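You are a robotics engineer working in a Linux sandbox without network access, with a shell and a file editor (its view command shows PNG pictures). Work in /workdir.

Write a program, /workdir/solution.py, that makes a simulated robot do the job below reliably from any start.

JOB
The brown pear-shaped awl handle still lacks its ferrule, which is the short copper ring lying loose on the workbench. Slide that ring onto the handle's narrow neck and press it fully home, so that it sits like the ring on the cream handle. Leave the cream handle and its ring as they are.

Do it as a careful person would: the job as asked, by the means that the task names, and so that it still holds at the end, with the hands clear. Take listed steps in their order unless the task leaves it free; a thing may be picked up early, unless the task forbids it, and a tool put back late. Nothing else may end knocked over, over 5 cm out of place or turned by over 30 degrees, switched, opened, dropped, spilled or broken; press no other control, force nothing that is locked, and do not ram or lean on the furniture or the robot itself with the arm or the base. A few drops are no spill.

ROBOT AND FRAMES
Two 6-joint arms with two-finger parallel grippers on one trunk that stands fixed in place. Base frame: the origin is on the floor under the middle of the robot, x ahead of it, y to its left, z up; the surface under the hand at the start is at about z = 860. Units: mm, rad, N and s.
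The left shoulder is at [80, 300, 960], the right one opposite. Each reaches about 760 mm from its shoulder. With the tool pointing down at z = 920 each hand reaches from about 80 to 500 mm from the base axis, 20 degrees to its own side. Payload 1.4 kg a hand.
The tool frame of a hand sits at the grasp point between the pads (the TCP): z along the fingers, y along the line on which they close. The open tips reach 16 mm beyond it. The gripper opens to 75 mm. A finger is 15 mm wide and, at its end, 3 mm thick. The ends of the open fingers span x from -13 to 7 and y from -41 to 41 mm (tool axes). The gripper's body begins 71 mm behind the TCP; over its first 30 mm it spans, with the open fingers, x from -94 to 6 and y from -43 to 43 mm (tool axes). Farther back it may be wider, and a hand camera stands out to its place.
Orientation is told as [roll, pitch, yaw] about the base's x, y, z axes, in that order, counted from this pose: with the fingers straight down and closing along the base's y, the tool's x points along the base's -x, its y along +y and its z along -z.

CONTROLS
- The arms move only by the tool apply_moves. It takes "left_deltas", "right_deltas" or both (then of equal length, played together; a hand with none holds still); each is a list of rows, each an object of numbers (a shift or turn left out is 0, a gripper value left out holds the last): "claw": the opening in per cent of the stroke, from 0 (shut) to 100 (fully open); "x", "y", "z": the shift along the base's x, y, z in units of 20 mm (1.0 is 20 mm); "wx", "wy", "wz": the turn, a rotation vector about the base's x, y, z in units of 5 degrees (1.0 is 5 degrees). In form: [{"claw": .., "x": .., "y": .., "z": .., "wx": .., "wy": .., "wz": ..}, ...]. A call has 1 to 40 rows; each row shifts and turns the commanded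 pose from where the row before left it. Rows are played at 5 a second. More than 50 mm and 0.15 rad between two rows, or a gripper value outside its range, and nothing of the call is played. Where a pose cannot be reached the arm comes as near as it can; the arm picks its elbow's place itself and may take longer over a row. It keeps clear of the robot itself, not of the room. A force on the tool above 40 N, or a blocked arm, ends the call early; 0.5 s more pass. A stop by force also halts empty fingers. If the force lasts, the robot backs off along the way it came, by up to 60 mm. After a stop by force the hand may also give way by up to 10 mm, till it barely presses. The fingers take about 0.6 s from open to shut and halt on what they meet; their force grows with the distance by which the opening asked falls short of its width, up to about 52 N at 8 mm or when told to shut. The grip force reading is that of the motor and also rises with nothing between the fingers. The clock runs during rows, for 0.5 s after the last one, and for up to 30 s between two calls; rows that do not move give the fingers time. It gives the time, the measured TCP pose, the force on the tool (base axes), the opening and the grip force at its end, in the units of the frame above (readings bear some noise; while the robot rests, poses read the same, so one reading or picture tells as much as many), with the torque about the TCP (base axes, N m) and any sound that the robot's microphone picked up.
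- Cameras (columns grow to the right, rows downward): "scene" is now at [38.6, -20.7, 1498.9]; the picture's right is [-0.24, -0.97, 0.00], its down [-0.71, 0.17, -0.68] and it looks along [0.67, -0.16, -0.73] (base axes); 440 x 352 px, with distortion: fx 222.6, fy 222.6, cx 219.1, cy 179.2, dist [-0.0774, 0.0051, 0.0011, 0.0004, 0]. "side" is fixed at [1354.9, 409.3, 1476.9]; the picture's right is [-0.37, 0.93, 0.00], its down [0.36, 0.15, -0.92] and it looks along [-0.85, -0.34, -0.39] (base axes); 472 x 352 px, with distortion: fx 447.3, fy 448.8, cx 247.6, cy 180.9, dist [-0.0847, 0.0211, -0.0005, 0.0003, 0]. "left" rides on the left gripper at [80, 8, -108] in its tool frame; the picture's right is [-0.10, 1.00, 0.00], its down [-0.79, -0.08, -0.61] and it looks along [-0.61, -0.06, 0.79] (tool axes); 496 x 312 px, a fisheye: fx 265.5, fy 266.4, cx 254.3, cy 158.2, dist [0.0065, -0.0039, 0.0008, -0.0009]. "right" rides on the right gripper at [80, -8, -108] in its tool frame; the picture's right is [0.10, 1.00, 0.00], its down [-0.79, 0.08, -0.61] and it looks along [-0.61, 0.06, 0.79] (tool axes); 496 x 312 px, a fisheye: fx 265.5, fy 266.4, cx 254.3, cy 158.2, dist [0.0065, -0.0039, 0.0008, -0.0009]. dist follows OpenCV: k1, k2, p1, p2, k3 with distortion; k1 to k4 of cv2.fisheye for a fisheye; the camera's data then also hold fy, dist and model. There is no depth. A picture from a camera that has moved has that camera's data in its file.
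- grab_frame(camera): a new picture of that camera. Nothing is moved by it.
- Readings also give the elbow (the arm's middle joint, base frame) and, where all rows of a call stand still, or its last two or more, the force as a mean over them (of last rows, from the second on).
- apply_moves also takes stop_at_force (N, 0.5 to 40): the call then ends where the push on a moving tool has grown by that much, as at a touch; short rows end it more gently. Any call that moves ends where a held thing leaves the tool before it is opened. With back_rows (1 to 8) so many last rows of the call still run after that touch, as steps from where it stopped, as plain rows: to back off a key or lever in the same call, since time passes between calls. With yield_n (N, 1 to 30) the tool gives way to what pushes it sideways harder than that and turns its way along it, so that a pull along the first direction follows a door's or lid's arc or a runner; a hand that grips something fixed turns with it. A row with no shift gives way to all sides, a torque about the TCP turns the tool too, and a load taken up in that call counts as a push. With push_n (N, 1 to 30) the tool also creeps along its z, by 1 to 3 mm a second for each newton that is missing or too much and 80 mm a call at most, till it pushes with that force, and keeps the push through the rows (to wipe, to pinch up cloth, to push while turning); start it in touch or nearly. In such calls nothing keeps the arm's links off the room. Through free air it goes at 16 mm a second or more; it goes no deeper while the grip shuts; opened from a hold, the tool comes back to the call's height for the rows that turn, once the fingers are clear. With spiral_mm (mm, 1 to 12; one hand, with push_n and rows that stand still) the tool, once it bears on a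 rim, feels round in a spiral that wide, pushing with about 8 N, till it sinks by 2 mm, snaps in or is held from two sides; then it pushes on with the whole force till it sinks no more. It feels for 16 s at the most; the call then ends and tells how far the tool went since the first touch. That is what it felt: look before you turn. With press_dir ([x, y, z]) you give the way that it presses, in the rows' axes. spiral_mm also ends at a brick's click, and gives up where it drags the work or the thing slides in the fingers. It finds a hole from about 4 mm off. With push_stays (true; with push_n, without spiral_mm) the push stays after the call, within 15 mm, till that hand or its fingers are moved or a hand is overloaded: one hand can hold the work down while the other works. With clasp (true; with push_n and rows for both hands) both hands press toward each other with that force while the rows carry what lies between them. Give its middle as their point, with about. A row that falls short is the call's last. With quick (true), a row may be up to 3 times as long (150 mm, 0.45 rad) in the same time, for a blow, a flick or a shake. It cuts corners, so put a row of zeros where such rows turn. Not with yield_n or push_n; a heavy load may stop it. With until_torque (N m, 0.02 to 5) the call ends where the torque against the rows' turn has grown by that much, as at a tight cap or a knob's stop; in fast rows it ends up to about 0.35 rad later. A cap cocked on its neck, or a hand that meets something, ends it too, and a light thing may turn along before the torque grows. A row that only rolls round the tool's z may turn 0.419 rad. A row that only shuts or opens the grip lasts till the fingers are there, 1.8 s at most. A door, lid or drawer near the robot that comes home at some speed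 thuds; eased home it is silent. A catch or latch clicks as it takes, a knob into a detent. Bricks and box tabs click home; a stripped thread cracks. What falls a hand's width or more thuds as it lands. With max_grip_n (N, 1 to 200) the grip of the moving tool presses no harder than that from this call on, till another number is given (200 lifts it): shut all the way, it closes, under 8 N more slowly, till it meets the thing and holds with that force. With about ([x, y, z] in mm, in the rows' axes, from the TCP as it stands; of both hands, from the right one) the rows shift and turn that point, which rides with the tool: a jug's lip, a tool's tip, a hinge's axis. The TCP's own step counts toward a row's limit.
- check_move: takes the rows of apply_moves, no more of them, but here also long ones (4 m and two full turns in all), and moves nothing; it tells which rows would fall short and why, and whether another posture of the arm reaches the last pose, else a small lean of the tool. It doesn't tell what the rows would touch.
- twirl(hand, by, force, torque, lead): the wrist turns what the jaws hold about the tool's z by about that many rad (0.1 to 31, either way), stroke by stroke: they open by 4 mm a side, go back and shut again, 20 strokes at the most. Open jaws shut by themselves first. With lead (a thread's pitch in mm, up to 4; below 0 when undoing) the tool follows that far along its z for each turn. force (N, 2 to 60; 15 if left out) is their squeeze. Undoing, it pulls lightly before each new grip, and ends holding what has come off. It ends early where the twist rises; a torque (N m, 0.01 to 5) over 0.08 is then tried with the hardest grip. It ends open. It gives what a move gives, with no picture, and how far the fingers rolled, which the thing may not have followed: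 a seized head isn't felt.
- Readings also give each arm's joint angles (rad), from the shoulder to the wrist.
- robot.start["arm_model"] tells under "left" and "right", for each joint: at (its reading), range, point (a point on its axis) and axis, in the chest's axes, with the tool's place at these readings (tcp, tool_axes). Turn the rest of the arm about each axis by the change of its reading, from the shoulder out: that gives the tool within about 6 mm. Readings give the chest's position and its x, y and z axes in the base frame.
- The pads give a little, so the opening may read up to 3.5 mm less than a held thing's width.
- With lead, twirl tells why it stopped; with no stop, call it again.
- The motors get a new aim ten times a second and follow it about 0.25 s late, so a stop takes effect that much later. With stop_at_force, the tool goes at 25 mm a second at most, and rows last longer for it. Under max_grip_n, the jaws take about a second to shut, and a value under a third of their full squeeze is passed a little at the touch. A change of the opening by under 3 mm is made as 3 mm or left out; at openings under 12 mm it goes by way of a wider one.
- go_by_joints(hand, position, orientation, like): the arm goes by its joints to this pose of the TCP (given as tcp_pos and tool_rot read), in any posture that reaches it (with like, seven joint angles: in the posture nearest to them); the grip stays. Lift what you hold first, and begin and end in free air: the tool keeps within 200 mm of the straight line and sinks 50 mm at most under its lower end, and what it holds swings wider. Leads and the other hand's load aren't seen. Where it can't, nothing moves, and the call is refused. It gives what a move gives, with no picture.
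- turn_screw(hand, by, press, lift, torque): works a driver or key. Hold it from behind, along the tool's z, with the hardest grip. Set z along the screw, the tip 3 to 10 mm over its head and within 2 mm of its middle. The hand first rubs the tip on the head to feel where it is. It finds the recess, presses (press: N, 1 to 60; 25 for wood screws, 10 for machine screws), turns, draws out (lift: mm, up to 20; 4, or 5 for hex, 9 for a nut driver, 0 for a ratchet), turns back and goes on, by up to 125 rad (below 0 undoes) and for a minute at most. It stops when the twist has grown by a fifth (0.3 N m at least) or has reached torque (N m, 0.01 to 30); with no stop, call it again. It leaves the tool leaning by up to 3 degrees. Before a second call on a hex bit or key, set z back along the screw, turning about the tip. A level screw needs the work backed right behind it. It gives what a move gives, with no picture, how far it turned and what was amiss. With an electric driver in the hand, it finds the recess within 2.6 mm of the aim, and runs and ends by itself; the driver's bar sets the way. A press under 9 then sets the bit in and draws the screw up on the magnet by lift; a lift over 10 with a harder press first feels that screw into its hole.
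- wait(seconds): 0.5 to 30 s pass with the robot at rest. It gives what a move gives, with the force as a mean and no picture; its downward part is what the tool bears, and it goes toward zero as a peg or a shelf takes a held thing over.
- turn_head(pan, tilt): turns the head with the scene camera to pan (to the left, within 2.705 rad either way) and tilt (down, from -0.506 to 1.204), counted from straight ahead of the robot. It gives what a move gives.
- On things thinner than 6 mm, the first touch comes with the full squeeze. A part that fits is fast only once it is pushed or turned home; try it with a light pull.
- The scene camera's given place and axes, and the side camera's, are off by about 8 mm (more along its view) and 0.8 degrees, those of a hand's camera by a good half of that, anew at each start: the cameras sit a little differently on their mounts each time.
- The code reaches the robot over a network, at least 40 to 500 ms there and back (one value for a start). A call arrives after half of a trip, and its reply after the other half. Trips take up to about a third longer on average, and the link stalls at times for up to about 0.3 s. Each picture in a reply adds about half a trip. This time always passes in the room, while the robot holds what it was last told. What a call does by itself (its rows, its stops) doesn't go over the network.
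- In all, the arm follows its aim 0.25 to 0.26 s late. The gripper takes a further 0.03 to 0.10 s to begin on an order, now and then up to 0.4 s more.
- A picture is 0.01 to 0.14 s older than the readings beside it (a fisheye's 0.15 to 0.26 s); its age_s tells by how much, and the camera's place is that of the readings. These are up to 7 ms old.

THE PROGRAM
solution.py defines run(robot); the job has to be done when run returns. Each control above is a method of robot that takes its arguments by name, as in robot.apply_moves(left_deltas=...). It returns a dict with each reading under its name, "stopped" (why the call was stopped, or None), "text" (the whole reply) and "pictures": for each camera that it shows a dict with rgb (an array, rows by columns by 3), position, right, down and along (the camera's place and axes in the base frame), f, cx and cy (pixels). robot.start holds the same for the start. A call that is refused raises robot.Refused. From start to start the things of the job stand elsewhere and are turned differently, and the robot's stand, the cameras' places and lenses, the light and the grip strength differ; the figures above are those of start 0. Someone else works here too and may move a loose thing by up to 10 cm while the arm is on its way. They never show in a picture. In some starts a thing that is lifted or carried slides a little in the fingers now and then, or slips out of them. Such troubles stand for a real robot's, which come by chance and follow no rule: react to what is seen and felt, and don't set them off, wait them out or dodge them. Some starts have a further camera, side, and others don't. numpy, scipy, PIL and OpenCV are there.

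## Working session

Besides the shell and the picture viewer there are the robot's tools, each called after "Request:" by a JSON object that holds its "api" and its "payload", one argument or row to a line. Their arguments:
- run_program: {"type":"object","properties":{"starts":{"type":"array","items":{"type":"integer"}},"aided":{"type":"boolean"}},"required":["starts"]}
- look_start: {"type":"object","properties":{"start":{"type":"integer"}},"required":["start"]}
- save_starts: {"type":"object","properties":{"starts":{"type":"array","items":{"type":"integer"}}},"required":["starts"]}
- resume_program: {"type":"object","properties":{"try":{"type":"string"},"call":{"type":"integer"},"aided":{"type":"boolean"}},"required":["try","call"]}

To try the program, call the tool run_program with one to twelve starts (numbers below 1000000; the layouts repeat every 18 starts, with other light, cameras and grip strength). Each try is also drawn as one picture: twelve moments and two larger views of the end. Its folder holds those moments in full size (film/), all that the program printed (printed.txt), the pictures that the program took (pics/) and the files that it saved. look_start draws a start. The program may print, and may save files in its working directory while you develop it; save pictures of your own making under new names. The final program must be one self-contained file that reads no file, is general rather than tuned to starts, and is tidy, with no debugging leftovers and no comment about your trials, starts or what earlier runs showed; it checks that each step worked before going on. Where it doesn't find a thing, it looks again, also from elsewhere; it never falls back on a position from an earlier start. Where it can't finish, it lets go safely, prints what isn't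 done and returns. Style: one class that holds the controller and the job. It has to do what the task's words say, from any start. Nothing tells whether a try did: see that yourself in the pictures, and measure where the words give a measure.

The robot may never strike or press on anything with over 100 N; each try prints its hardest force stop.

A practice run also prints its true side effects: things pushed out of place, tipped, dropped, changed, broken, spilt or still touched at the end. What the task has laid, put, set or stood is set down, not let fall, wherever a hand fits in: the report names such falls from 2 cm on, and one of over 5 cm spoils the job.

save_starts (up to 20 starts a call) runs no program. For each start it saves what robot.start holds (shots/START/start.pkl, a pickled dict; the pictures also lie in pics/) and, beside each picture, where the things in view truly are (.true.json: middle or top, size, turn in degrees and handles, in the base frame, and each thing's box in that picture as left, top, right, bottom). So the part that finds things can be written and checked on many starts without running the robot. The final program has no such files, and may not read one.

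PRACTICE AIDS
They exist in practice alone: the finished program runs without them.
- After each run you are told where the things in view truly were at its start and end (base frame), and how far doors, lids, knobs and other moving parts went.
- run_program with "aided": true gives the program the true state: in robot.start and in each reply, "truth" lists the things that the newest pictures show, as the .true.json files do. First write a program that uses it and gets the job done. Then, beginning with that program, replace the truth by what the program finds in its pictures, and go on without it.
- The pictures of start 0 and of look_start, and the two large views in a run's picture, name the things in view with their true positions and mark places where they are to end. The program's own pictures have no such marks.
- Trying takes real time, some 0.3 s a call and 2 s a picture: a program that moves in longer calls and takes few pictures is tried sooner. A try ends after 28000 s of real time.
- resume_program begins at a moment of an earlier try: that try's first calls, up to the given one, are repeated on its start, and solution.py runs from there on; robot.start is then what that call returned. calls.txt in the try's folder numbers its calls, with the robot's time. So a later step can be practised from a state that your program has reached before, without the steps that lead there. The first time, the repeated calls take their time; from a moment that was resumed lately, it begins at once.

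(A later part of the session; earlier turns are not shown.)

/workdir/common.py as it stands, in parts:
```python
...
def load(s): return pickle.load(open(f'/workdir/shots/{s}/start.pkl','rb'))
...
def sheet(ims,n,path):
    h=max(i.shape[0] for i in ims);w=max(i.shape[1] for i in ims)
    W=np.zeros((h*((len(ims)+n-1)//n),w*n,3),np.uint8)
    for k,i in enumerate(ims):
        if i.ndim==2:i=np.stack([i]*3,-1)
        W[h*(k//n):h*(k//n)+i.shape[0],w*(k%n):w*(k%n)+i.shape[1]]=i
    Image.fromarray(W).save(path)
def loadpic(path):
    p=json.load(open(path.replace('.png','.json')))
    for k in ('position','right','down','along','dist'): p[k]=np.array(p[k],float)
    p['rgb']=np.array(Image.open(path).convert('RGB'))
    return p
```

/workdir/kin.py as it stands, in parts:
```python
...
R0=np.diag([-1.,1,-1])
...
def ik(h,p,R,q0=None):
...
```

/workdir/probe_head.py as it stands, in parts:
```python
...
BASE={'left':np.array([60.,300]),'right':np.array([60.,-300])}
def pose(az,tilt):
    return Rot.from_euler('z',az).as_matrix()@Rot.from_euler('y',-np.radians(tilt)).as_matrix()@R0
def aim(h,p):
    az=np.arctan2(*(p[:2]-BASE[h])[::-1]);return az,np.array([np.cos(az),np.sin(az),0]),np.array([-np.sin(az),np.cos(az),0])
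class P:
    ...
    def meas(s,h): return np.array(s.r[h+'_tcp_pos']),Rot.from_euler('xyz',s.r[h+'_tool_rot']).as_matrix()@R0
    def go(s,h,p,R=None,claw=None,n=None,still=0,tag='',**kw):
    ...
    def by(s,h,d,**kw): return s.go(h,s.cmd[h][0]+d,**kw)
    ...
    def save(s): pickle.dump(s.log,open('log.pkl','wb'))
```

```bash
cd /workdir; ls runs/003_start0 runs/003_start0/pics; python3 - <<'E'
import pickle,numpy as np
from kin import *
np.set_printoptions(suppress=True,linewidth=200,precision=1,sign=' ')
L=pickle.load(open('runs/003_start0/log.pkl','rb'))
az=np.arctan2(240,460);B=Rot.from_euler('z',az).as_matrix()
qp=None;pp=None
for h,p,R,r in L[2:68]:
    qc,_=ik(h,p,R);Rm=Rot.from_euler('xyz',r[h+'_tool_rot']).as_matrix()@R0
    qm,_=ik(h,np.array(r[h+'_tcp_pos']),Rm)
    if qp is not None: print((p-pp)@B,'err',(r[h+'_tcp_pos']-p)@B,'dqc',(qc-qp)[[0,1,3,4,5]]*1e3,'qerr',(qm-qc)[[0,1,3,4,5]]*1e3,'F',np.array(r[h+'_wrist_force'])@B)
    qp=qc;pp=p
E
python3 -c "
from common import *
ims=[loadpic(f)['rgb'][::-1,::-1] for f in sorted(glob.glob('runs/003_start0/pics/*.png')) if '000_' not in f]
sheet([cv2.resize(i,None,fx=1.4,fy=1.4,interpolation=cv2.INTER_CUBIC) for i in ims],2,'pics/a.png')"
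```

```text
runs/003_start0:
calls.txt
film
film.png
log.pkl
pics
printed.txt
solution.py

runs/003_start0/pics:
000_left.json
000_left.png
000_right.json
000_right.png
000_scene.json
000_scene.png
000_side.json
000_side.png
086_left.json
086_left.png
087_right.json
087_right.png
091_right.json
091_right.png
093_right.json
093_right.png
[ 0.  0.  0.] err [-0.5 -0.6  2. ] dqc [ 0.   0.  -0.1  0.1  0. ] qerr [ -3.  -12.   14.7 -10.2  -4.5] F [ 2.9 -0.4  2.7]
[ 0.  0. -0.] err [-0.6 -0.6  1.9] dqc [-0.  -0.   0.1 -0.1 -0. ] qerr [ -2.9 -12.7  16.3 -11.   -4.5] F [ 1.7  0.2  2.3]
[ 0.  0.  0.] err [-0.6 -0.6  1.9] dqc [ 0.   0.  -0.1  0.1  0. ] qerr [ -2.9 -12.7  16.3 -11.1  -4.5] F [ 2.1  0.   2.5]
[ 0.  0. -0.] err [-0.6 -0.6  1.8] dqc [-0.  -0.   0.1 -0.1 -0. ] qerr [ -2.9 -12.8  16.9 -11.5  -4.5] F [ 2.7 -0.9  1.5]
[ 0.  0.  0.] err [-0.7 -0.5  1.8] dqc [ 0.   0.  -0.1  0.1  0. ] qerr [ -2.8 -13.4  17.9 -11.9  -4.4] F [ 2.6  0.8  1.3]
[ 0.   0.   0.2] err [-0.7 -0.5  1.5] dqc [-0.   0.3 -1.3  1.   0. ] qerr [ -2.8 -10.8  14.   -8.7  -4.4] F [ 1.4 -0.1  1.2]
[ 0.   0.  -0.2] err [-0.7 -0.5  1.6] dqc [ 0.  -0.3  1.3 -1.   0. ] qerr [ -2.8 -10.6  13.3  -8.2  -4.4] F [ 2.5 -0.3  1.7]
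[ 0.   0.   0.2] err [-0.7 -0.4  1.4] dqc [-0.   0.3 -1.3  1.   0. ] qerr [ -2.6 -10.6  14.2  -9.   -4.3] F [ 2.4 -0.4  1.1]
[ 0.   0.  -0.2] err [-0.7 -0.4  1.5] dqc [ 0.  -0.3  1.3 -1.   0. ] qerr [ -2.6 -10.5  13.5  -8.5  -4.3] F [-2.4 -0.3 -1.4]
[ 0.   0.   0.2] err [-0.7 -0.4  1.3] dqc [-0.   0.3 -1.3  1.   0. ] qerr [ -2.6 -10.8  14.8  -9.5  -4.3] F [-1.8 -0.6 -0.5]
[ 0.5 -0.   0. ] err [-1.2 -0.3  1.3] dqc [ 0.   3.2 -5.4  2.2  0. ] qerr [ -2.3 -14.2  20.7 -11.9  -4.2] F [-1.4 -0.7 -0.7]
[ 0.5 -0.   0. ] err [-1.7 -0.3  1.3] dqc [ 0.   3.2 -5.4  2.3  0. ] qerr [ -2.3 -17.4  26.1 -14.2  -4.2] F [-3.   0.3 -0.4]
[ 0.5 -0.   0. ] err [-1.9 -0.4  2.8] dqc [ 0.   3.2 -5.5  2.3  0. ] qerr [ -2.4 -19.5  24.3 -12.2  -4.2] F [-6.4 -0.7 -2.5]
[ 0.5 -0.   0. ] err [-1.1 -0.4  2.8] dqc [ 0.   3.2 -5.5  2.3  0. ] qerr [ -2.5 -19.   24.6 -16.   -4.2] F [-6.5  0.2 -3.5]
[ 0.5 -0.   0. ] err [-1.5 -0.4  2.8] dqc [ 0.   3.3 -5.6  2.3  0. ] qerr [ -2.6 -21.7  29.3 -17.9  -4.3] F [-7.2  0.6 -3.7]
[ 0.5 -0.   0. ] err [-1.  -0.3  3.2] dqc [ 0.   3.3 -5.7  2.4  0. ] qerr [ -2.2 -21.3  27.7 -18.8  -4.1] F [-6.7 -0.7 -2.4]
[-0.5  0.   0. ] err [-0.4 -0.2  3.3] dqc [-0.  -3.3  5.7 -2.4 -0. ] qerr [ -2.  -17.6  20.8 -15.7  -4. ] F [-7.  -0.9 -3.3]
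[-0.5  0.   0. ] err [ 0.1 -0.4  3.4] dqc [-0.  -3.3  5.6 -2.3 -0. ] qerr [ -2.5 -14.2  14.6 -12.8  -4.3] F [-5.1 -0.3 -2.7]
[-0.5  0.   0. ] err [ 0.6 -0.1  3.4] dqc [-0.  -3.2  5.5 -2.3 -0. ] qerr [ -1.8 -10.6   8.5 -10.3  -3.9] F [-1.8 -0.3 -0.9]
[-0.5  0.   0. ] err [ 0.4  0.1  1.4] dqc [-0.  -3.2  5.5 -2.3 -0. ] qerr [-1.7 -7.2  9.1 -9.3 -4.9] F [-4.5 -0.6 -0.6]
[-0.5  0.   0. ] err [ 0.8 -0.2  1.5] dqc [-0.  -3.2  5.4 -2.3 -0. ] qerr [-2.2 -4.1  3.5 -6.8 -4.1] F [ 0.3 -0.3  0.5]
[-0.5  0.   0. ] err [ 0.9 -1.4  0.8] dqc [-0.  -3.2  5.4 -2.2 -0. ] qerr [-4.4 -1.8  1.7 -5.3 -4.2] F [ 9.6  0.2  5. ]
[ 0.   0.5  0. ] err [ 0.7 -0.6  0.1] dqc [ 1.1  0.  -0.   0.   0.5] qerr [-3.3 -0.8  2.1 -4.7 -5.7] F [ 3.4 -0.6  2.1]
[ 0.   0.5  0. ] err [ 0.6 -0.4  0.3] dqc [ 1.1  0.  -0.   0.   0.5] qerr [-2.8 -1.   1.6 -4.1 -5.4] F [ 2.4 -1.4  1.2]
[ 0.   0.5  0. ] err [ 0.7 -0.8  0.3] dqc [ 1.1  0.  -0.   0.   0.5] qerr [-3.7 -0.7  1.1 -3.9 -5.9] F [ 3.7  0.2  0.5]
[ 0.   0.5  0. ] err [ 0.6 -1.3  0.2] dqc [ 1.1  0.  -0.   0.   0.5] qerr [-4.6 -1.4  2.8 -4.8 -6.4] F [ 3.8 -0.5  2.1]
[ 0.   0.5  0. ] err [ 0.1 -1.7 -0.4] dqc [ 1.1  0.  -0.   0.   0.5] qerr [-5.6 -2.2  6.  -5.2 -7.8] F [12.8 -0.1  5.4]
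[ 0.   0.5  0. ] err [-0.2 -1.8 -1.7] dqc [ 1.1  0.  -0.   0.   0.5] qerr [-5.9 -1.2  8.4 -5.7 -8. ] F [ 1.6  0.1 -0.3]
[-0.  -0.5  0. ] err [-0.2 -1.2 -1.6] dqc [-1.1 -0.   0.  -0.  -0.5] qerr [-4.5 -1.3  8.2 -5.4 -7.3] F [ 2.2 -0.   0.6]
[-0.  -0.5  0. ] err [-0.2 -0.8 -1.7] dqc [-1.1 -0.   0.  -0.  -0.5] qerr [-3.8 -1.1  8.4 -5.7 -6.9] F [-2.2  0.5 -1.3]
[-0.  -0.5  0. ] err [-0.1 -0.2 -1.6] dqc [-1.1 -0.   0.  -0.  -0.5] qerr [-2.5 -0.7  7.2 -5.  -6.3] F [-1.5  0.2 -0.8]
[-0.  -0.5  0. ] err [-0.1  0.1 -1.6] dqc [-1.1 -0.   0.  -0.  -0.5] qerr [-1.9 -0.7  7.2 -5.  -6. ] F [ 1.5  0.   1.4]
[-0.  -0.5  0. ] err [-0.2  0.5 -1.6] dqc [-1.1 -0.   0.  -0.  -0.5] qerr [-1.1 -1.   7.7 -5.2 -5.6] F [ 0.7 -0.4  0.6]
[-0.  -0.5  0. ] err [-0.2  1.2 -1.7] dqc [-1.1 -0.   0.  -0.  -0.5] qerr [ 0.5 -1.1  8.3 -5.7 -4.8] F [-0.2 -0.6 -0.5]
[ 0.   0.  -0.5] err [-0.2  0.7 -1.1] dqc [ 0.  -0.8  3.3 -2.6  0. ] qerr [-0.7 -0.5  4.9 -2.8 -5.4] F [ 1.1 -0.3 -0.4]
[ 0.   0.  -0.5] err [ 0.1  0.8 -0.6] dqc [-0.  -0.8  3.3 -2.6  0. ] qerr [-0.4  0.4  1.7 -1.5 -4.8] F [ 4.2 -0.5  1.1]
[ 0.   0.  -0.5] err [-0.7  0.6 -3. ] dqc [-0.  -0.7  3.3 -2.6 -0. ] qerr [-0.7 -1.6 13.5 -7.3 -4.9] F [ 6.6  0.6  2.1]
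[ 0.   0.  -0.5] err [-0.7  0.6 -2.6] dqc [ 0.  -0.7  3.3 -2.5  0. ] qerr [-0.7 -1.  10.8 -5.2 -4.9] F [ 5.1 -0.   0.9]
[ 0.   0.  -0.5] err [-0.8  0.9 -2.3] dqc [-0.  -0.7  3.3 -2.5  0. ] qerr [-0.2 -1.1  9.7 -4.1 -4.7] F [ 6.4 -0.2  2.4]
[ 0.   0.  -0.5] err [-0.8  1.2 -1.7] dqc [ 0.  -0.7  3.2 -2.5 -0. ] qerr [ 0.6 -0.5  6.2 -1.2 -4.3] F [ 7.2 -0.7  3. ]
[ 0.   0.   0.5] err [-0.7  0.7 -2.4] dqc [-0.   0.7 -3.2  2.5  0. ] qerr [-0.5  2.1  4.1  0.4 -4.8] F [ 3.1  0.3  0.5]
[ 0.   0.   0.5] err [-1.   1.4 -3.2] dqc [ 0.   0.7 -3.3  2.5 -0. ] qerr [ 1.1 -0.9 12.4 -4.9 -4.1] F [ 1.9  0.7  1. ]
[ 0.   0.   0.5] err [-1.   0.9 -3.8] dqc [-0.   0.7 -3.3  2.5  0. ] qerr [-0.2 -1.5 16.  -7.8 -4.7] F [ 1.5 -0.2  0.7]
[ 0.   0.   0.5] err [-1.   1.1 -4.2] dqc [ 0.   0.7 -3.3  2.6  0. ] qerr [ 0.3 -2.1 18.6 -9.9 -4.4] F [ 1.1  0.6 -0.8]
[ 0.   0.   0.5] err [-0.9  0.6 -4.4] dqc [ 0.   0.8 -3.3  2.6  0. ] qerr [ -0.7  -5.   25.  -15.4  -4.9] F [ 0.  -0.4 -0.3]
[ 0.   0.   0.5] err [-0.9  0.8 -4.8] dqc [-0.   0.8 -3.3  2.6 -0. ] qerr [ -0.3  -5.6  27.7 -17.4  -4.7] F [ 3.   0.5  1.3]
[ 0.  0. -5.] err [-0.3  0.9 -2.4] dqc [  0.   -7.2  32.5 -25.4   0. ] qerr [-0.2  1.7  5.5 -2.5 -4.7] F [ 5.2  0.3  3.1]
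[ 0.  0. -5.] err [ 0.   1.1 -4.4] dqc [ -0.   -6.2  30.6 -24.5  -0. ] qerr [ 0.3 10.5 -3.4  3.4 -4.4] F [ 6.3 -0.6  0.9]
[ 0.  0.  5.] err [-0.3  0.6 -6.5] dqc [  0.    6.2 -30.6  24.5   0. ] qerr [ -0.7   2.6  19.2 -13.2  -4.9] F [-2.8  0.  -1.9]
[ 0.  0.  5.] err [-0.7  0.7 -3.5] dqc [ -0.    7.2 -32.5  25.4  -0. ] qerr [ -0.6  -5.3  22.4 -14.6  -4.8] F [-4.  -0.3 -2.2]
[ 5. -0.  0.] err [-1.7  0.4  3.9] dqc [  0.   32.8 -56.3  23.5   0. ] qerr [ -1.2 -25.4  32.1 -19.1  -5.6] F [-8.2  0.  -4.5]
[ 5. -0.  0.] err [-1.3  0.7  4.2] dqc [  0.   35.8 -62.6  26.8   0. ] qerr [ -0.5 -27.   35.1 -22.5  -5.3] F [-7.9  1.2 -4.7]
[-5.  0.  0.] err [-0.9  0.7 -7.1] dqc [ -0.  -35.8  62.6 -26.8  -0. ] qerr [-0.6  6.1 13.7 -5.3 -4.9] F [ 7.5  0.4  1.6]
[-5.  0.  0.] err [-0.1  0.9 -6.6] dqc [ -0.  -32.8  56.3 -23.5  -0. ] qerr [ 0.5 10.8  4.2 -1.3 -2.4] F [ 9.2 -0.8  2.6]
[ 0.  0. -5.] err [-1.2  1.4 -6.3] dqc [  0.   -7.2  32.5 -25.4   0. ] qerr [ 1.5  2.2 18.  -8.6 -2.9] F [ 12.2   0.1   2.7]
[ 0.  0. -5.] err [-0.8  1.  -5.9] dqc [ -0.   -6.2  30.6 -24.5  -0. ] qerr [ 0.7  5.4 11.  -4.8 -2.7] F [ 6.4 -0.3  3.1]
[ 0.  0.  5.] err [-1.2  1.3 -6.4] dqc [  0.    6.2 -30.6  24.5   0. ] qerr [  1.3   0.4  21.9 -11.7  -2.9] F [-2.9 -0.2 -2.2]
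[ 0.  0.  5.] err [-0.6  0.9 -3.8] dqc [ -0.    7.2 -32.5  25.4  -0. ] qerr [ -0.2  -6.6  26.3 -18.1  -4.7] F [-4.5 -0.4 -2.7]
[ 5. -0.  0.] err [-0.8  0.4  6.2] dqc [  0.   32.8 -56.3  23.5   0. ] qerr [ -1.2 -27.1  28.  -20.3  -5.6] F [-3.8  0.3 -0.8]
[ 5. -0.  0.] err [-2.2  1.1  1.8] dqc [  0.   35.8 -62.6  26.8   0. ] qerr [  0.9 -27.7  44.1 -24.8  -3.1] F [-8.4  0.4 -3.5]
[-5.  0.  0.] err [ 0.   0.5 -7.4] dqc [ -0.  -35.8  62.6 -26.8  -0. ] qerr [-0.2  8.5 11.4 -7.4 -2.7] F [ 7.9 -0.9  2.9]
[-5.  0.  0.] err [-0.6  1.2 -7. ] dqc [ -0.  -32.8  56.3 -23.5  -0. ] qerr [ 1.1  5.6 14.9 -7.9 -3.1] F [13.7 -0.6  4.3]
[  0.   0. -10.] err [-0.5  0.3 -5.8] dqc [  0.  -13.3  63.2 -49.8   0. ] qerr [-0.7  5.8 10.2 -5.4 -3. ] F [ 6.2 -0.4  2.4]
[  0.   0.  10.] err [-0.1  0.5 -2.2] dqc [ -0.   13.3 -63.2  49.8  -0. ] qerr [ -0.3  -6.   19.7 -15.1  -3.2] F [-1.3  0.6 -0.7]
```

View /workdir/pics/a.png

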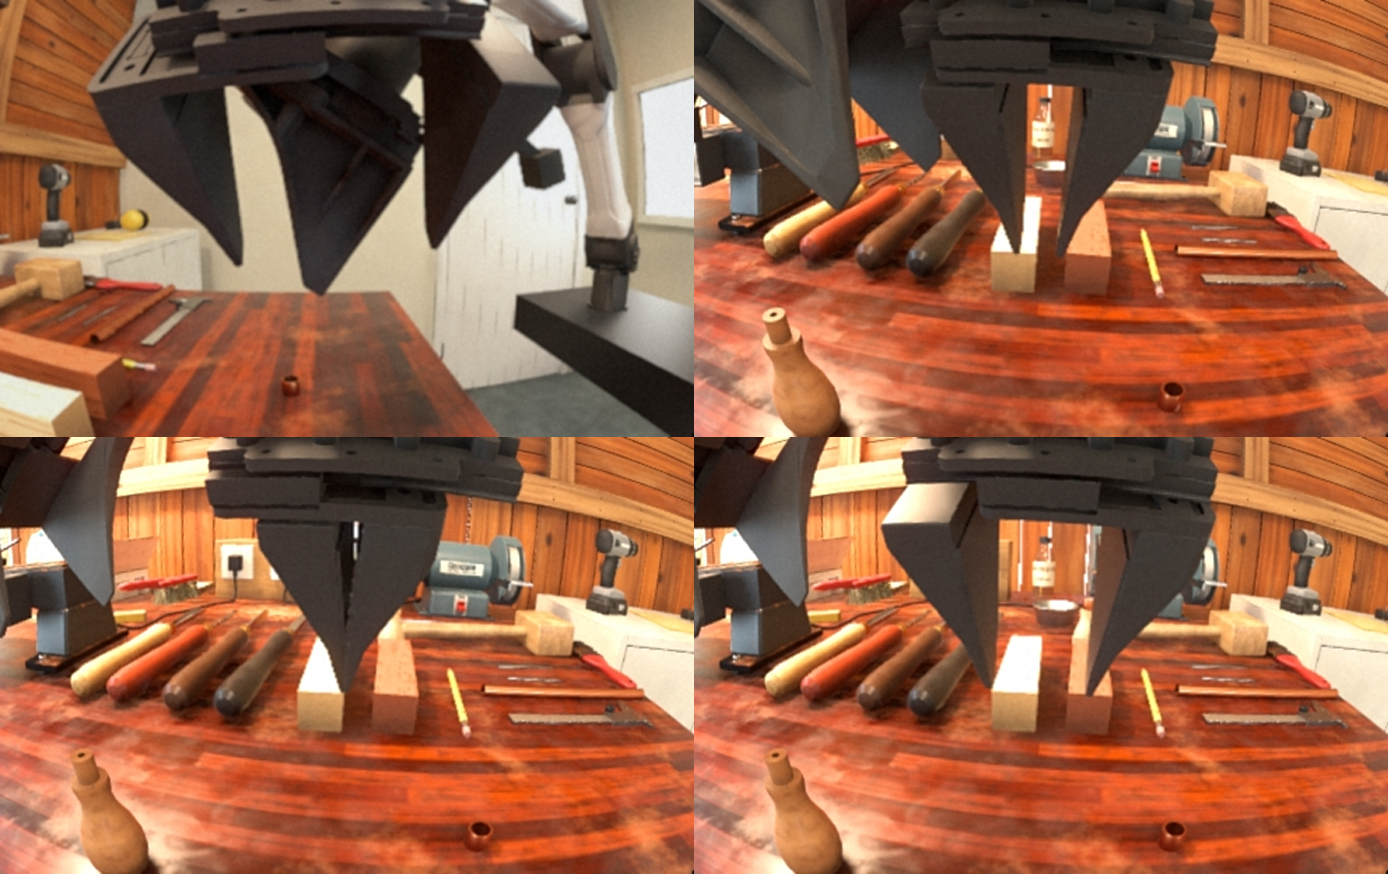

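```bash
cd /workdir; cat >> probe_head.py <<'E'
class Arm:
    def __init__(s,st,h):
        m=st['arm_model'][h];s.idx=[0,1,3,4,5,6];s.at=np.array(m['at'])[s.idx];c=np.array(st['chest position'])
        s.ax=np.array(m['axis'])[s.idx];s.ax/=np.linalg.norm(s.ax,axis=1)[:,None];s.pt=np.array(m['point'])[s.idx]+c
        s.tcp=np.array(m['tcp'])+c;s.R=Rot.from_matrix(np.array(m['tool_axes']).T).as_matrix()
    def fk(s,q):
        R=np.eye(3);t=np.zeros(3);A=[];Pp=[]
        for a,p,d in zip(s.ax,s.pt,q-s.at):
            A.append(R@a);Pp.append(R@p+t)
            r=Rot.from_rotvec(a*d).as_matrix();t=t+R@(p-r@p);R=R@r
        x=R@s.tcp+t;A=np.array(A)
        return x,R@s.R,np.vstack([np.cross(A,x-np.array(Pp)).T,A.T])
    def ik(s,p,R,q):
        q=np.array(q,float)
        for k in range(30):
            x,Q,J=s.fk(q);q+=np.clip(np.linalg.solve(J,np.r_[p-x,Rot.from_matrix(R@Q.T).as_rotvec()]),-.3,.3)
        return q
E
cat probe_head.py > solution.py; cat >> solution.py <<'E'
import builtins
def run(robot):
    s=P(robot);A=Arm(robot.start,'right')
    np.set_printoptions(suppress=True,linewidth=200,precision=1,sign=' ')
    global print
    print=lambda *a:None
    s.by('right',[0,0,100])
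    p=np.array([520.,-60,990]);az,u,t=aim('right',p);z=np.array([0,0,1.]);B=np.array([u,t,z])
    s.go('right',p,pose(az,30))
    raw=lambda:np.array(s.r['right_joint angles'])[A.idx]
    q=A.ik(*s.cmd['right'],raw())
    def step(j,d,n=1):
        q[j]+=d*1e-3;m0=s.meas('right')[0];r0=raw()
        x,R,_=A.fk(q);s.go('right',x,R,n=n)
        builtins.print(j,d,n,'moved',B@(s.meas('right')[0]-m0),'dq',np.round((raw()-r0)*1e3).astype(int),'err',np.round((raw()-q)*1e3).astype(int),'F',B@s.r['right_wrist_force'])
    for j,d,k in((3,2,7),(3,-2,9),(4,2,6),(4,-2,7),(1,4,10),(1,-4,11),(2,-5,6),(2,5,9)):
        for i in range(k): step(j,d)
    s.save()
E
```

```text
(no output)
```

Request:
{"api": "run_program", "payload": {
  "starts": [0],
  "aided": true
}}

```text
start 0: the program ran to its end; ended at 68 s after 67 calls; force stops 0; side effects: none; picture: runs/004_start0/film.png
truly, at the start (base frame, mm): walnut awl handle middle [479.0, 62.0, 900.0], turned 128.0 degrees; copper ferrule middle [530.0, -150.0, 867.0], turned -90.0 degrees; sliding caliper middle [714.0, -330.0, 863.0], turned 90.0 degrees; caliper slider middle [706.0, -391.0, 864.0], slid to -0.0 (shut 0.0, open 120.0); speed dial middle [682.0, 444.0, 967.0], turned to 0.0 degrees (shut 0.0, open 270.0); lathe switch middle [687.0, 492.0, 965.0], turned to -16.0 degrees (shut -16.0, open 16.0); pencil middle [750.0, -180.0, 864.0], turned -5.0 degrees; half-inch copper pipe middle [765.0, -345.0, 868.0], turned -89.0 degrees; cherry blank middle [755.0, -105.0, 880.0], turned -3.0 degrees; steel awl shaft middle [819.0, -320.0, 862.0], turned 0.0 degrees; spindle gouge middle [861.0, 187.0, 877.0], turned -1.0 degrees; maple blank middle [750.0, -30.0, 880.0], turned 2.0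 degrees
truly, at the end (base frame, mm): walnut awl handle middle [479.0, 62.0, 900.0], turned 128.0 degrees; copper ferrule middle [530.0, -150.0, 867.0], turned -90.0 degrees; maple blank middle [750.0, -30.0, 880.0], turned 2.0 degrees; cherry blank middle [755.0, -105.0, 880.0], turned -3.0 degrees; pencil middle [750.0, -180.0, 864.0], turned -5.0 degrees; speed dial middle [682.0, 444.0, 967.0], turned to 0.0 degrees (shut 0.0, open 270.0); lathe switch middle [687.0, 492.0, 965.0], turned to -16.0 degrees (shut -16.0, open 16.0); sliding caliper middle [714.0, -330.0, 863.0], turned 90.0 degrees; round-nose scraper middle [861.0, 51.0, 877.0], turned -2.0 degrees; half-inch copper pipe middle [765.0, -345.0, 868.0], turned -89.0 degrees; parting tool middle [861.0, 119.0, 877.0], turned 1.0 degrees; caliper slider middle [706.0, -391.0, 864.0], slid to -0.0 (shut 0.0, open 120.0); copper ferrule middle [910.0, -110.0, 933.0], turned -90.0 degrees; maple awl handle middle [910.0, -110.0, 900.0], turned -90.0 degrees; steel awl shaft middle [819.0, -320.0, 862.0], turned 0.0 degrees; spindle gouge middle [861.0, 187.0, 877.0], turned -1.0 degrees
truly, parts that move: caliper slider slides from 0 (shut) to 120 (open) mm: -0 at the start, -0 to -0 on the way, -0 at the end; speed dial turns from 0 (shut) to 270 (open) degrees: 0 at the start, 0 to 0 on the way, 0 at the end; lathe switch turns from -16 (shut) to 16 (open) degrees: -16 at the start, -16 to -16 on the way, -16 at the end
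err [  1 -18  15  -7   4   2] F [-4.4  0.3 -0.5]
1 -4 1 moved [ 0.1 -0.2  0.4] dq [ 0  4 -9  5  0  0] err [  1 -10   6  -2   4   2] F [-10.4  -0.1  -3.3]
1 -4 1 moved [ 1.   0.4 -0.7] dq [ 0  1  2 -5  0  0] err [ 1 -5  8 -7  4  2] F [ 3.4  0.1  1.9]
1 -4 1 moved [-0.6 -0.3 -0.7] dq [ 0  0  0  3  0  0] err [ 1 -1  8 -4  4  2] F [-10.1   0.2  -4.9]
1 -4 1 moved [ 0.8 -0.3 -0.2] dq [-2 -1  7 -8 -2  0] err [ -1   2  15 -12   2   2] F [ 0.3  1.3  1.1]
1 -4 1 moved [-0.8  0.4  0.1] dq [ 2  0 -2  3  2  0] err [ 1  6 13 -9  4  2] F [-0.5 -0.3 -2. ]
1 -4 1 moved [-0.4  0.1  0.5] dq [ 0  0 -3  5  0  0] err [ 1 10 10 -4  4  2] F [-3.8 -0.8 -4.2]
1 -4 1 moved [ 0.2  0.1  3. ] dq [  0 -13  14 -13   0   0] err [  1   1  24 -17   4   2] F [ 6.7 -0.9  1.7]
1 -4 1 moved [-0.5 -0.3 -0.6] dq [ 0  2  0  3  0  0] err [  1   7  24 -14   4   2] F [-6.8 -1.  -5.5]
1 -4 1 moved [ 0.  -0.1  2.3] dq [-2 -2 -9  7  0  0] err [-1  9 15 -7  4  2] F [-1.6 -0.4 -1.6]
1 -4 1 moved [ 0.8 -0.1  4.9] dq [ 0 -8  0 -5  0  0] err [ -1   5  15 -12   4   2] F [10.9 -0.6  4.2]
2 -5 1 moved [-0.5 -0.2  1.8] dq [ 0  1 -9  8  0  0] err [-1  6 11 -4  4  2] F [-5.7 -0.2 -4.3]
2 -5 1 moved [ 0.8  0.2  3.4] dq [  0   0 -10   6   0   0] err [-1  6  6  2  4  2] F [ 6.1  0.4  1.6]
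2 -5 1 moved [ 1.1 -0.1  2.1] dq [ 0 -1 -7  0  0  0] err [-1  5  4  2  4  2] F [10.3 -0.8  2.8]
2 -5 1 moved [ 0.2  0.4  0. ] dq [ 2  1  0  0  0  0] err [ 1  6  9  2  4  2] F [-0.5  0.1 -1.3]
2 -5 1 moved [ 1.3 -0.1  4.2] dq [ -2   0 -16   5   0   0] err [-1  6 -2  7  4  2] F [-9.9  0.2 -5. ]
2 -5 1 moved [ 0.9 -0.2  0.3] dq [ 0  0  0 -4  0  0] err [-1  6  3  3  4  2] F [-5.5  0.2 -3.4]
2 5 1 moved [-0.1  0.5 -2. ] dq [ 2 -1 12 -8  0  1] err [ 1  5 10 -5  4  3] F [ 5.7 -0.4  1.7]
2 5 1 moved [-2.2 -0.1 -0.6] dq [ 0 -2  4  5  0 -1] err [ 1  3  9  0  4  2] F [-5.5 -0.3 -3.9]
2 5 1 moved [ 0.4 -0.2 -0.2] dq [ 0 -2  3 -4  0  0] err [ 1  1  7 -4  4  2] F [ 6.2 -0.2  2.9]
2 5 1 moved [-0.8  0.3 -1.9] dq [ 0  0  7 -1  0  0] err [ 1  1  9 -5  4  2] F [ 6.5 -0.2  2.3]
2 5 1 moved [ 0.   0.2 -0.8] dq [ 0  0  2  0  0  1] err [ 1  1  6 -5  4  3] F [ 4.6 -0.   2.1]
2 5 1 moved [-3.3 -0.4 -5.4] dq [ 0  0 16  0  0 -1] err [ 1  1 17 -5  4  2] F [-7.8  0.4 -4. ]
2 5 1 moved [ 0.4 -0.1 -1.2] dq [-2  0  7 -7  0  0] err [ -1   1  19 -12   4   2] F [ 8.9  0.1  3.7]
2 5 1 moved [-2.2 -0.3 -1.8] dq [ 0  0  3  8  0  0] err [-1  1 17 -4  4  2] F [-3.3 -0.3 -3.5]
2 5 1 moved [ 0.3  0.8 -0.4] dq [ 2 -2  4 -5  0  0] err [ 1 -1 16 -9  4  2] F [ 7.  -0.3  2.7]
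```

```bash
cd /workdir; cat runs/004_start0/printed.txt
```

```text
3 2 1 moved [ 0.9  0.1  0.5] dq [ 0  0  0 -3 -2 -2] err [ -5 -19  18  -6  -7   7] F [ 3.9  0.3  2.6]
3 2 1 moved [-0.3  0.5 -0.3] dq [ 2  2 -1  3  0  0] err [ -3 -17  17  -5  -7   7] F [-5.8 -0.3 -2.8]
3 2 1 moved [ 0.1 -0.   0.1] dq [ 0  0  0  0  0  0] err [ -3 -17  17  -7  -7   7] F [-6.4 -0.6 -2.4]
3 2 1 moved [ 0.3  0.3 -0.5] dq [ 0  0  0  0  0  0] err [ -3 -17  17  -9  -7   7] F [-3.3 -1.3 -1.2]
3 2 1 moved [-0.5 -0.8 -0.8] dq [ 0  5 -7  7  5 -4] err [ -3 -12  10  -4  -2   3] F [-11.5  -0.1  -5.3]
3 2 1 moved [ 0.2  0.2  0.4] dq [ 0  0  0 -1  0  0] err [ -3 -12  10  -7  -2   3] F [-0.1 -0.4  0. ]
3 2 1 moved [ 0.1  0.5 -0.2] dq [ 2  0  0  0  0  0] err [ -1 -12  10  -9  -2   3] F [ 2.4 -1.1  2.9]
3 -2 1 moved [-0.1 -0.2 -0.1] dq [ 0  0  1  0  0  0] err [ -1 -12  11  -7  -2   3] F [ 2.3 -1.3  1.7]
3 -2 1 moved [ 0.   0.  -0.1] dq [ 0  0  0  0  0  0] err [ -1 -12  11  -5  -2   3] F [ 2.1 -0.1  2. ]
3 -2 1 moved [-0.1  0.   0.1] dq [ 0  0 -3  1  0  0] err [ -1 -12   8  -2  -2   3] F [-7.9  0.  -3.2]
3 -2 1 moved [ 0.9 -0.9  0.7] dq [-4  0  2 -5 -2  0] err [ -5 -12  10  -5  -4   3] F [ 6.3 -0.7  3.5]
3 -2 1 moved [ 0.3  0.8 -0.3] dq [ 4  0 -2  0  0  0] err [ -1 -12   8  -3  -4   3] F [-3.2 -0.7 -1.4]
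3 -2 1 moved [ 0.3 -0.4  0. ] dq [-2  2 -2  2  0  0] err [ -3 -10   6   1  -4   3] F [-9.8 -0.9 -4. ]
3 -2 1 moved [ 1.3  0.4  0.3] dq [ 2  5 -9  2  0  0] err [-1 -5 -3  5 -4  3] F [-12.   -0.6  -4.9]
3 -2 1 moved [ 1.1 -0.  -0.7] dq [ -2   0   6 -11   0   0] err [-3 -5  3 -4 -4  3] F [ 3.2 -1.4  2.5]
3 -2 1 moved [-0.1 -0.3 -0.2] dq [ 0  0  0  0  0  0] err [-3 -5  3 -2 -4  3] F [-2.1  0.8 -1.4]
4 2 1 moved [ 0.1 -0.2  0.2] dq [ 0  0 -2  4  4  0] err [-3 -5  1  2 -2  3] F [-5.5 -1.  -2.5]
4 2 1 moved [ 0.1  0.3  0.1] dq [ 2  0  0  0  0  0] err [-1 -5  1  2 -4  3] F [-6.1 -1.  -3.1]
4 2 1 moved [ 0.1 -0.4  0.4] dq [-2  0 -2  0  0  0] err [-3 -5 -1  2 -6  3] F [-6.7  0.3 -2.3]
4 2 1 moved [-0.2  0.   0.1] dq [ 2  0  0  0  2  0] err [-1 -5 -1  2 -6  3] F [ 0.3  0.3  1.2]
4 2 1 moved [-0.1 -0.8  0. ] dq [-2  0  0  0  0  0] err [-3 -5 -1  2 -8  3] F [-2.2  0.3  0. ]
4 2 1 moved [-0.3 -1.1 -4.3] dq [ 0  0 16 -9  7  0] err [-3 -5 15 -7 -3  3] F [-10.1  -0.3  -4.4]
4 -2 1 moved [-0.   0.8  0. ] dq [ 2  0  0  0  0  0] err [-1 -5 15 -7 -1  3] F [-3.5  0.  -1.9]
4 -2 1 moved [ 0.   0.4  0.3] dq [ 0  0  0  0  0  0] err [-1 -5 15 -7  1  3] F [ 2.6 -0.7  0. ]
4 -2 1 moved [ 0.   0.1 -0.3] dq [ 0  0 -2  0  0  0] err [-1 -5 13 -7  3  3] F [-6.2 -1.4 -3.1]
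4 -2 1 moved [-0.2 -0.2  0.1] dq [ 0  0  0  2 -2 -1] err [-1 -5 13 -5  3  2] F [-10.3   0.1  -4.9]
4 -2 1 moved [-0.2  0.1  0.5] dq [ 0  0 -2  1  0  0] err [-1 -5 11 -4  5  2] F [-5.6 -0.5 -2. ]
4 -2 1 moved [-0.   0.1  0.1] dq [ 0  0  0  0  0  1] err [-1 -5 11 -4  7  3] F [-4.1  0.9 -2.3]
4 -2 1 moved [ 0.9  0.5  0.5] dq [ 0  0  0 -3 -4  0] err [-1 -5 11 -7  5  3] F [ 2.4  0.5  0.4]
1 4 1 moved [-1.  -1.  -0.4] dq [-4  2 -3  7 -3 -1] err [-5 -7  8  0  2  2] F [ 1.8  0.3  0.9]
1 4 1 moved [ 0.2  1.2 -0.1] dq [ 4  2  0  0  0  0] err [-1 -9  8  0  2  2] F [-1.5 -0.6 -0.3]
1 4 1 moved [-0.5  0.1 -1.8] dq [ 0  2  0  0  2  1] err [ -1 -11   8   0   4   3] F [-1.1  0.3 -0.8]
1 4 1 moved [ 1.4  0.6  0.1] dq [ 2  0  0 -7  0  0] err [  1 -15   8  -7   4   3] F [ 1.9 -1.   1.9]
1 4 1 moved [-1.6 -0.5 -5.2] dq [-2  1 17 -5 -2 -1] err [ -1 -18  25 -12   2   2] F [-10.7  -0.3  -4.6]
1 4 1 moved [ 0.9 -0.   0.2] dq [  0  13 -26  17   2   0] err [-1 -9 -1  5  4  2] F [-11.3   0.   -4.7]
1 4 1 moved [ 0.8 -0.2  0.4] dq [ 0  0  2 -3  0  0] err [ -1 -13   1   2   4   2] F [-0.1 -0.4  1. ]
1 4 1 moved [-0.1 -0.7 -4.5] dq [ -2   0  14 -13   0   0] err [ -3 -17  15 -11   4   2] F [-11.1  -0.1  -3.4]
1 4 1 moved [-0.4  1.3 -1.5] dq [ 4  3  0  4  0  0] err [  1 -18  15  -7   4   2] F [-11.   -1.2  -4.1]
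1 4 1 moved [ 0.2 -0.1  0.1] dq [ 0  0  0 -2  0  0] err [  1 -22  15  -9   4   2] F [-1.9 -0.4  0.2]
1 -4 1 moved [-0.   0.1  0. ] dq [ 0  0  0  2  0  0] err [  1 -18  15  -7   4   2] F [-4.4  0.3 -0.5]
1 -4 1 moved [ 0.1 -0.2  0.4] dq [ 0  4 -9  5  0  0] err [  1 -10   6  -2   4   2] F [-10.4  -0.1  -3.3]
1 -4 1 moved [ 1.   0.4 -0.7] dq [ 0  1  2 -5  0  0] err [ 1 -5  8 -7  4  2] F [ 3.4  0.1  1.9]
1 -4 1 moved [-0.6 -0.3 -0.7] dq [ 0  0  0  3  0  0] err [ 1 -1  8 -4  4  2] F [-10.1   0.2  -4.9]
1 -4 1 moved [ 0.8 -0.3 -0.2] dq [-2 -1  7 -8 -2  0] err [ -1   2  15 -12   2   2] F [ 0.3  1.3  1.1]
1 -4 1 moved [-0.8  0.4  0.1] dq [ 2  0 -2  3  2  0] err [ 1  6 13 -9  4  2] F [-0.5 -0.3 -2. ]
1 -4 1 moved [-0.4  0.1  0.5] dq [ 0  0 -3  5  0  0] err [ 1 10 10 -4  4  2] F [-3.8 -0.8 -4.2]
1 -4 1 moved [ 0.2  0.1  3. ] dq [  0 -13  14 -13   0   0] err [  1   1  24 -17   4   2] F [ 6.7 -0.9  1.7]
1 -4 1 moved [-0.5 -0.3 -0.6] dq [ 0  2  0  3  0  0] err [  1   7  24 -14   4   2] F [-6.8 -1.  -5.5]
1 -4 1 moved [ 0.  -0.1  2.3] dq [-2 -2 -9  7  0  0] err [-1  9 15 -7  4  2] F [-1.6 -0.4 -1.6]
1 -4 1 moved [ 0.8 -0.1  4.9] dq [ 0 -8  0 -5  0  0] err [ -1   5  15 -12   4   2] F [10.9 -0.6  4.2]
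2 -5 1 moved [-0.5 -0.2  1.8] dq [ 0  1 -9  8  0  0] err [-1  6 11 -4  4  2] F [-5.7 -0.2 -4.3]
2 -5 1 moved [ 0.8  0.2  3.4] dq [  0   0 -10   6   0   0] err [-1  6  6  2  4  2] F [ 6.1  0.4  1.6]
2 -5 1 moved [ 1.1 -0.1  2.1] dq [ 0 -1 -7  0  0  0] err [-1  5  4  2  4  2] F [10.3 -0.8  2.8]
2 -5 1 moved [ 0.2  0.4  0. ] dq [ 2  1  0  0  0  0] err [ 1  6  9  2  4  2] F [-0.5  0.1 -1.3]
2 -5 1 moved [ 1.3 -0.1  4.2] dq [ -2   0 -16   5   0   0] err [-1  6 -2  7  4  2] F [-9.9  0.2 -5. ]
2 -5 1 moved [ 0.9 -0.2  0.3] dq [ 0  0  0 -4  0  0] err [-1  6  3  3  4  2] F [-5.5  0.2 -3.4]
2 5 1 moved [-0.1  0.5 -2. ] dq [ 2 -1 12 -8  0  1] err [ 1  5 10 -5  4  3] F [ 5.7 -0.4  1.7]
2 5 1 moved [-2.2 -0.1 -0.6] dq [ 0 -2  4  5  0 -1] err [ 1  3  9  0  4  2] F [-5.5 -0.3 -3.9]
2 5 1 moved [ 0.4 -0.2 -0.2] dq [ 0 -2  3 -4  0  0] err [ 1  1  7 -4  4  2] F [ 6.2 -0.2  2.9]
2 5 1 moved [-0.8  0.3 -1.9] dq [ 0  0  7 -1  0  0] err [ 1  1  9 -5  4  2] F [ 6.5 -0.2  2.3]
2 5 1 moved [ 0.   0.2 -0.8] dq [ 0  0  2  0  0  1] err [ 1  1  6 -5  4  3] F [ 4.6 -0.   2.1]
2 5 1 moved [-3.3 -0.4 -5.4] dq [ 0  0 16  0  0 -1] err [ 1  1 17 -5  4  2] F [-7.8  0.4 -4. ]
2 5 1 moved [ 0.4 -0.1 -1.2] dq [-2  0  7 -7  0  0] err [ -1   1  19 -12   4   2] F [ 8.9  0.1  3.7]
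2 5 1 moved [-2.2 -0.3 -1.8] dq [ 0  0  3  8  0  0] err [-1  1 17 -4  4  2] F [-3.3 -0.3 -3.5]
2 5 1 moved [ 0.3  0.8 -0.4] dq [ 2 -2  4 -5  0  0] err [ 1 -1 16 -9  4  2] F [ 7.  -0.3  2.7]
```

```bash
cd /workdir; cat probe_head.py > solution.py; cat >> solution.py <<'E'
def run(robot):
    global print
    print=lambda *a:None
    s=P(robot);D=[];z=np.array([0,0,1.])
    T={'walnut awl handle':None,'copper ferrule':None}
    def upd(tr):
        for t in tr:
            if t['name'] in T and t['centre'][2]<920 and not(t['name']=='copper ferrule' and t['centre'][2]>900): T[t['name']]=np.array(t['centre'])
    upd(robot.start['truth'])
    def pic(c,tag):
        p=s.pic(c);upd(s.truth);D.append(dict(tag=tag,cam=c,pic=p,truth=s.truth,T=dict(T),pose=s.meas(c) if c in BASE else None,width=s.r.get(c+'_grip_width')))
    s.by('right',[0,0,110]);s.by('left',[0,0,110])
    robot.turn_head(pan=0.,tilt=.85);pic('scene','scene')
    for h,sg in(('left',-1),('right',1)):
        az=sg*.5
        s.go(h,np.r_[BASE[h]+410*np.array([np.cos(az),np.sin(az)]),1010],pose(az,12));pic(h,'survey')
        if h=='left':
            c=T['walnut awl handle'];az,u,t=aim(h,c)
            s.go(h,c-u*130+z*110,pose(az,35));pic(h,'h_far')
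            c=T['walnut awl handle'];az,u,t=aim(h,c)
            s.go(h,c-u*50+z*70,pose(az,58));pic(h,'h_mid')
            c=T['walnut awl handle'];az,u,t=aim(h,c)
            s.go(h,c-u*10+z*25,pose(az,62));pic(h,'h_near')
            s.go(h,c-u*60+z*110,pose(az,58))
            s.go(h,np.array([400.,300,1000]),pose(0,20))
        else:
            c=T['copper ferrule'];az,u,t=aim(h,c)
            s.go(h,c-u*80+z*110,pose(az,25),claw=50);pic(h,'r_far')
            c=T['copper ferrule'];az,u,t=aim(h,c)
            s.go(h,c-u*20+z*65,pose(az,38));pic(h,'r_mid')
            c=T['copper ferrule'];az,u,t=aim(h,c)
            s.go(h,c+z*25,pose(az,38));pic(h,'r_near')
            s.go(h,c-u*50+z*120,pose(az,38))
    pickle.dump(D,open('data.pkl','wb'))
E
```

```text
(no output)
```

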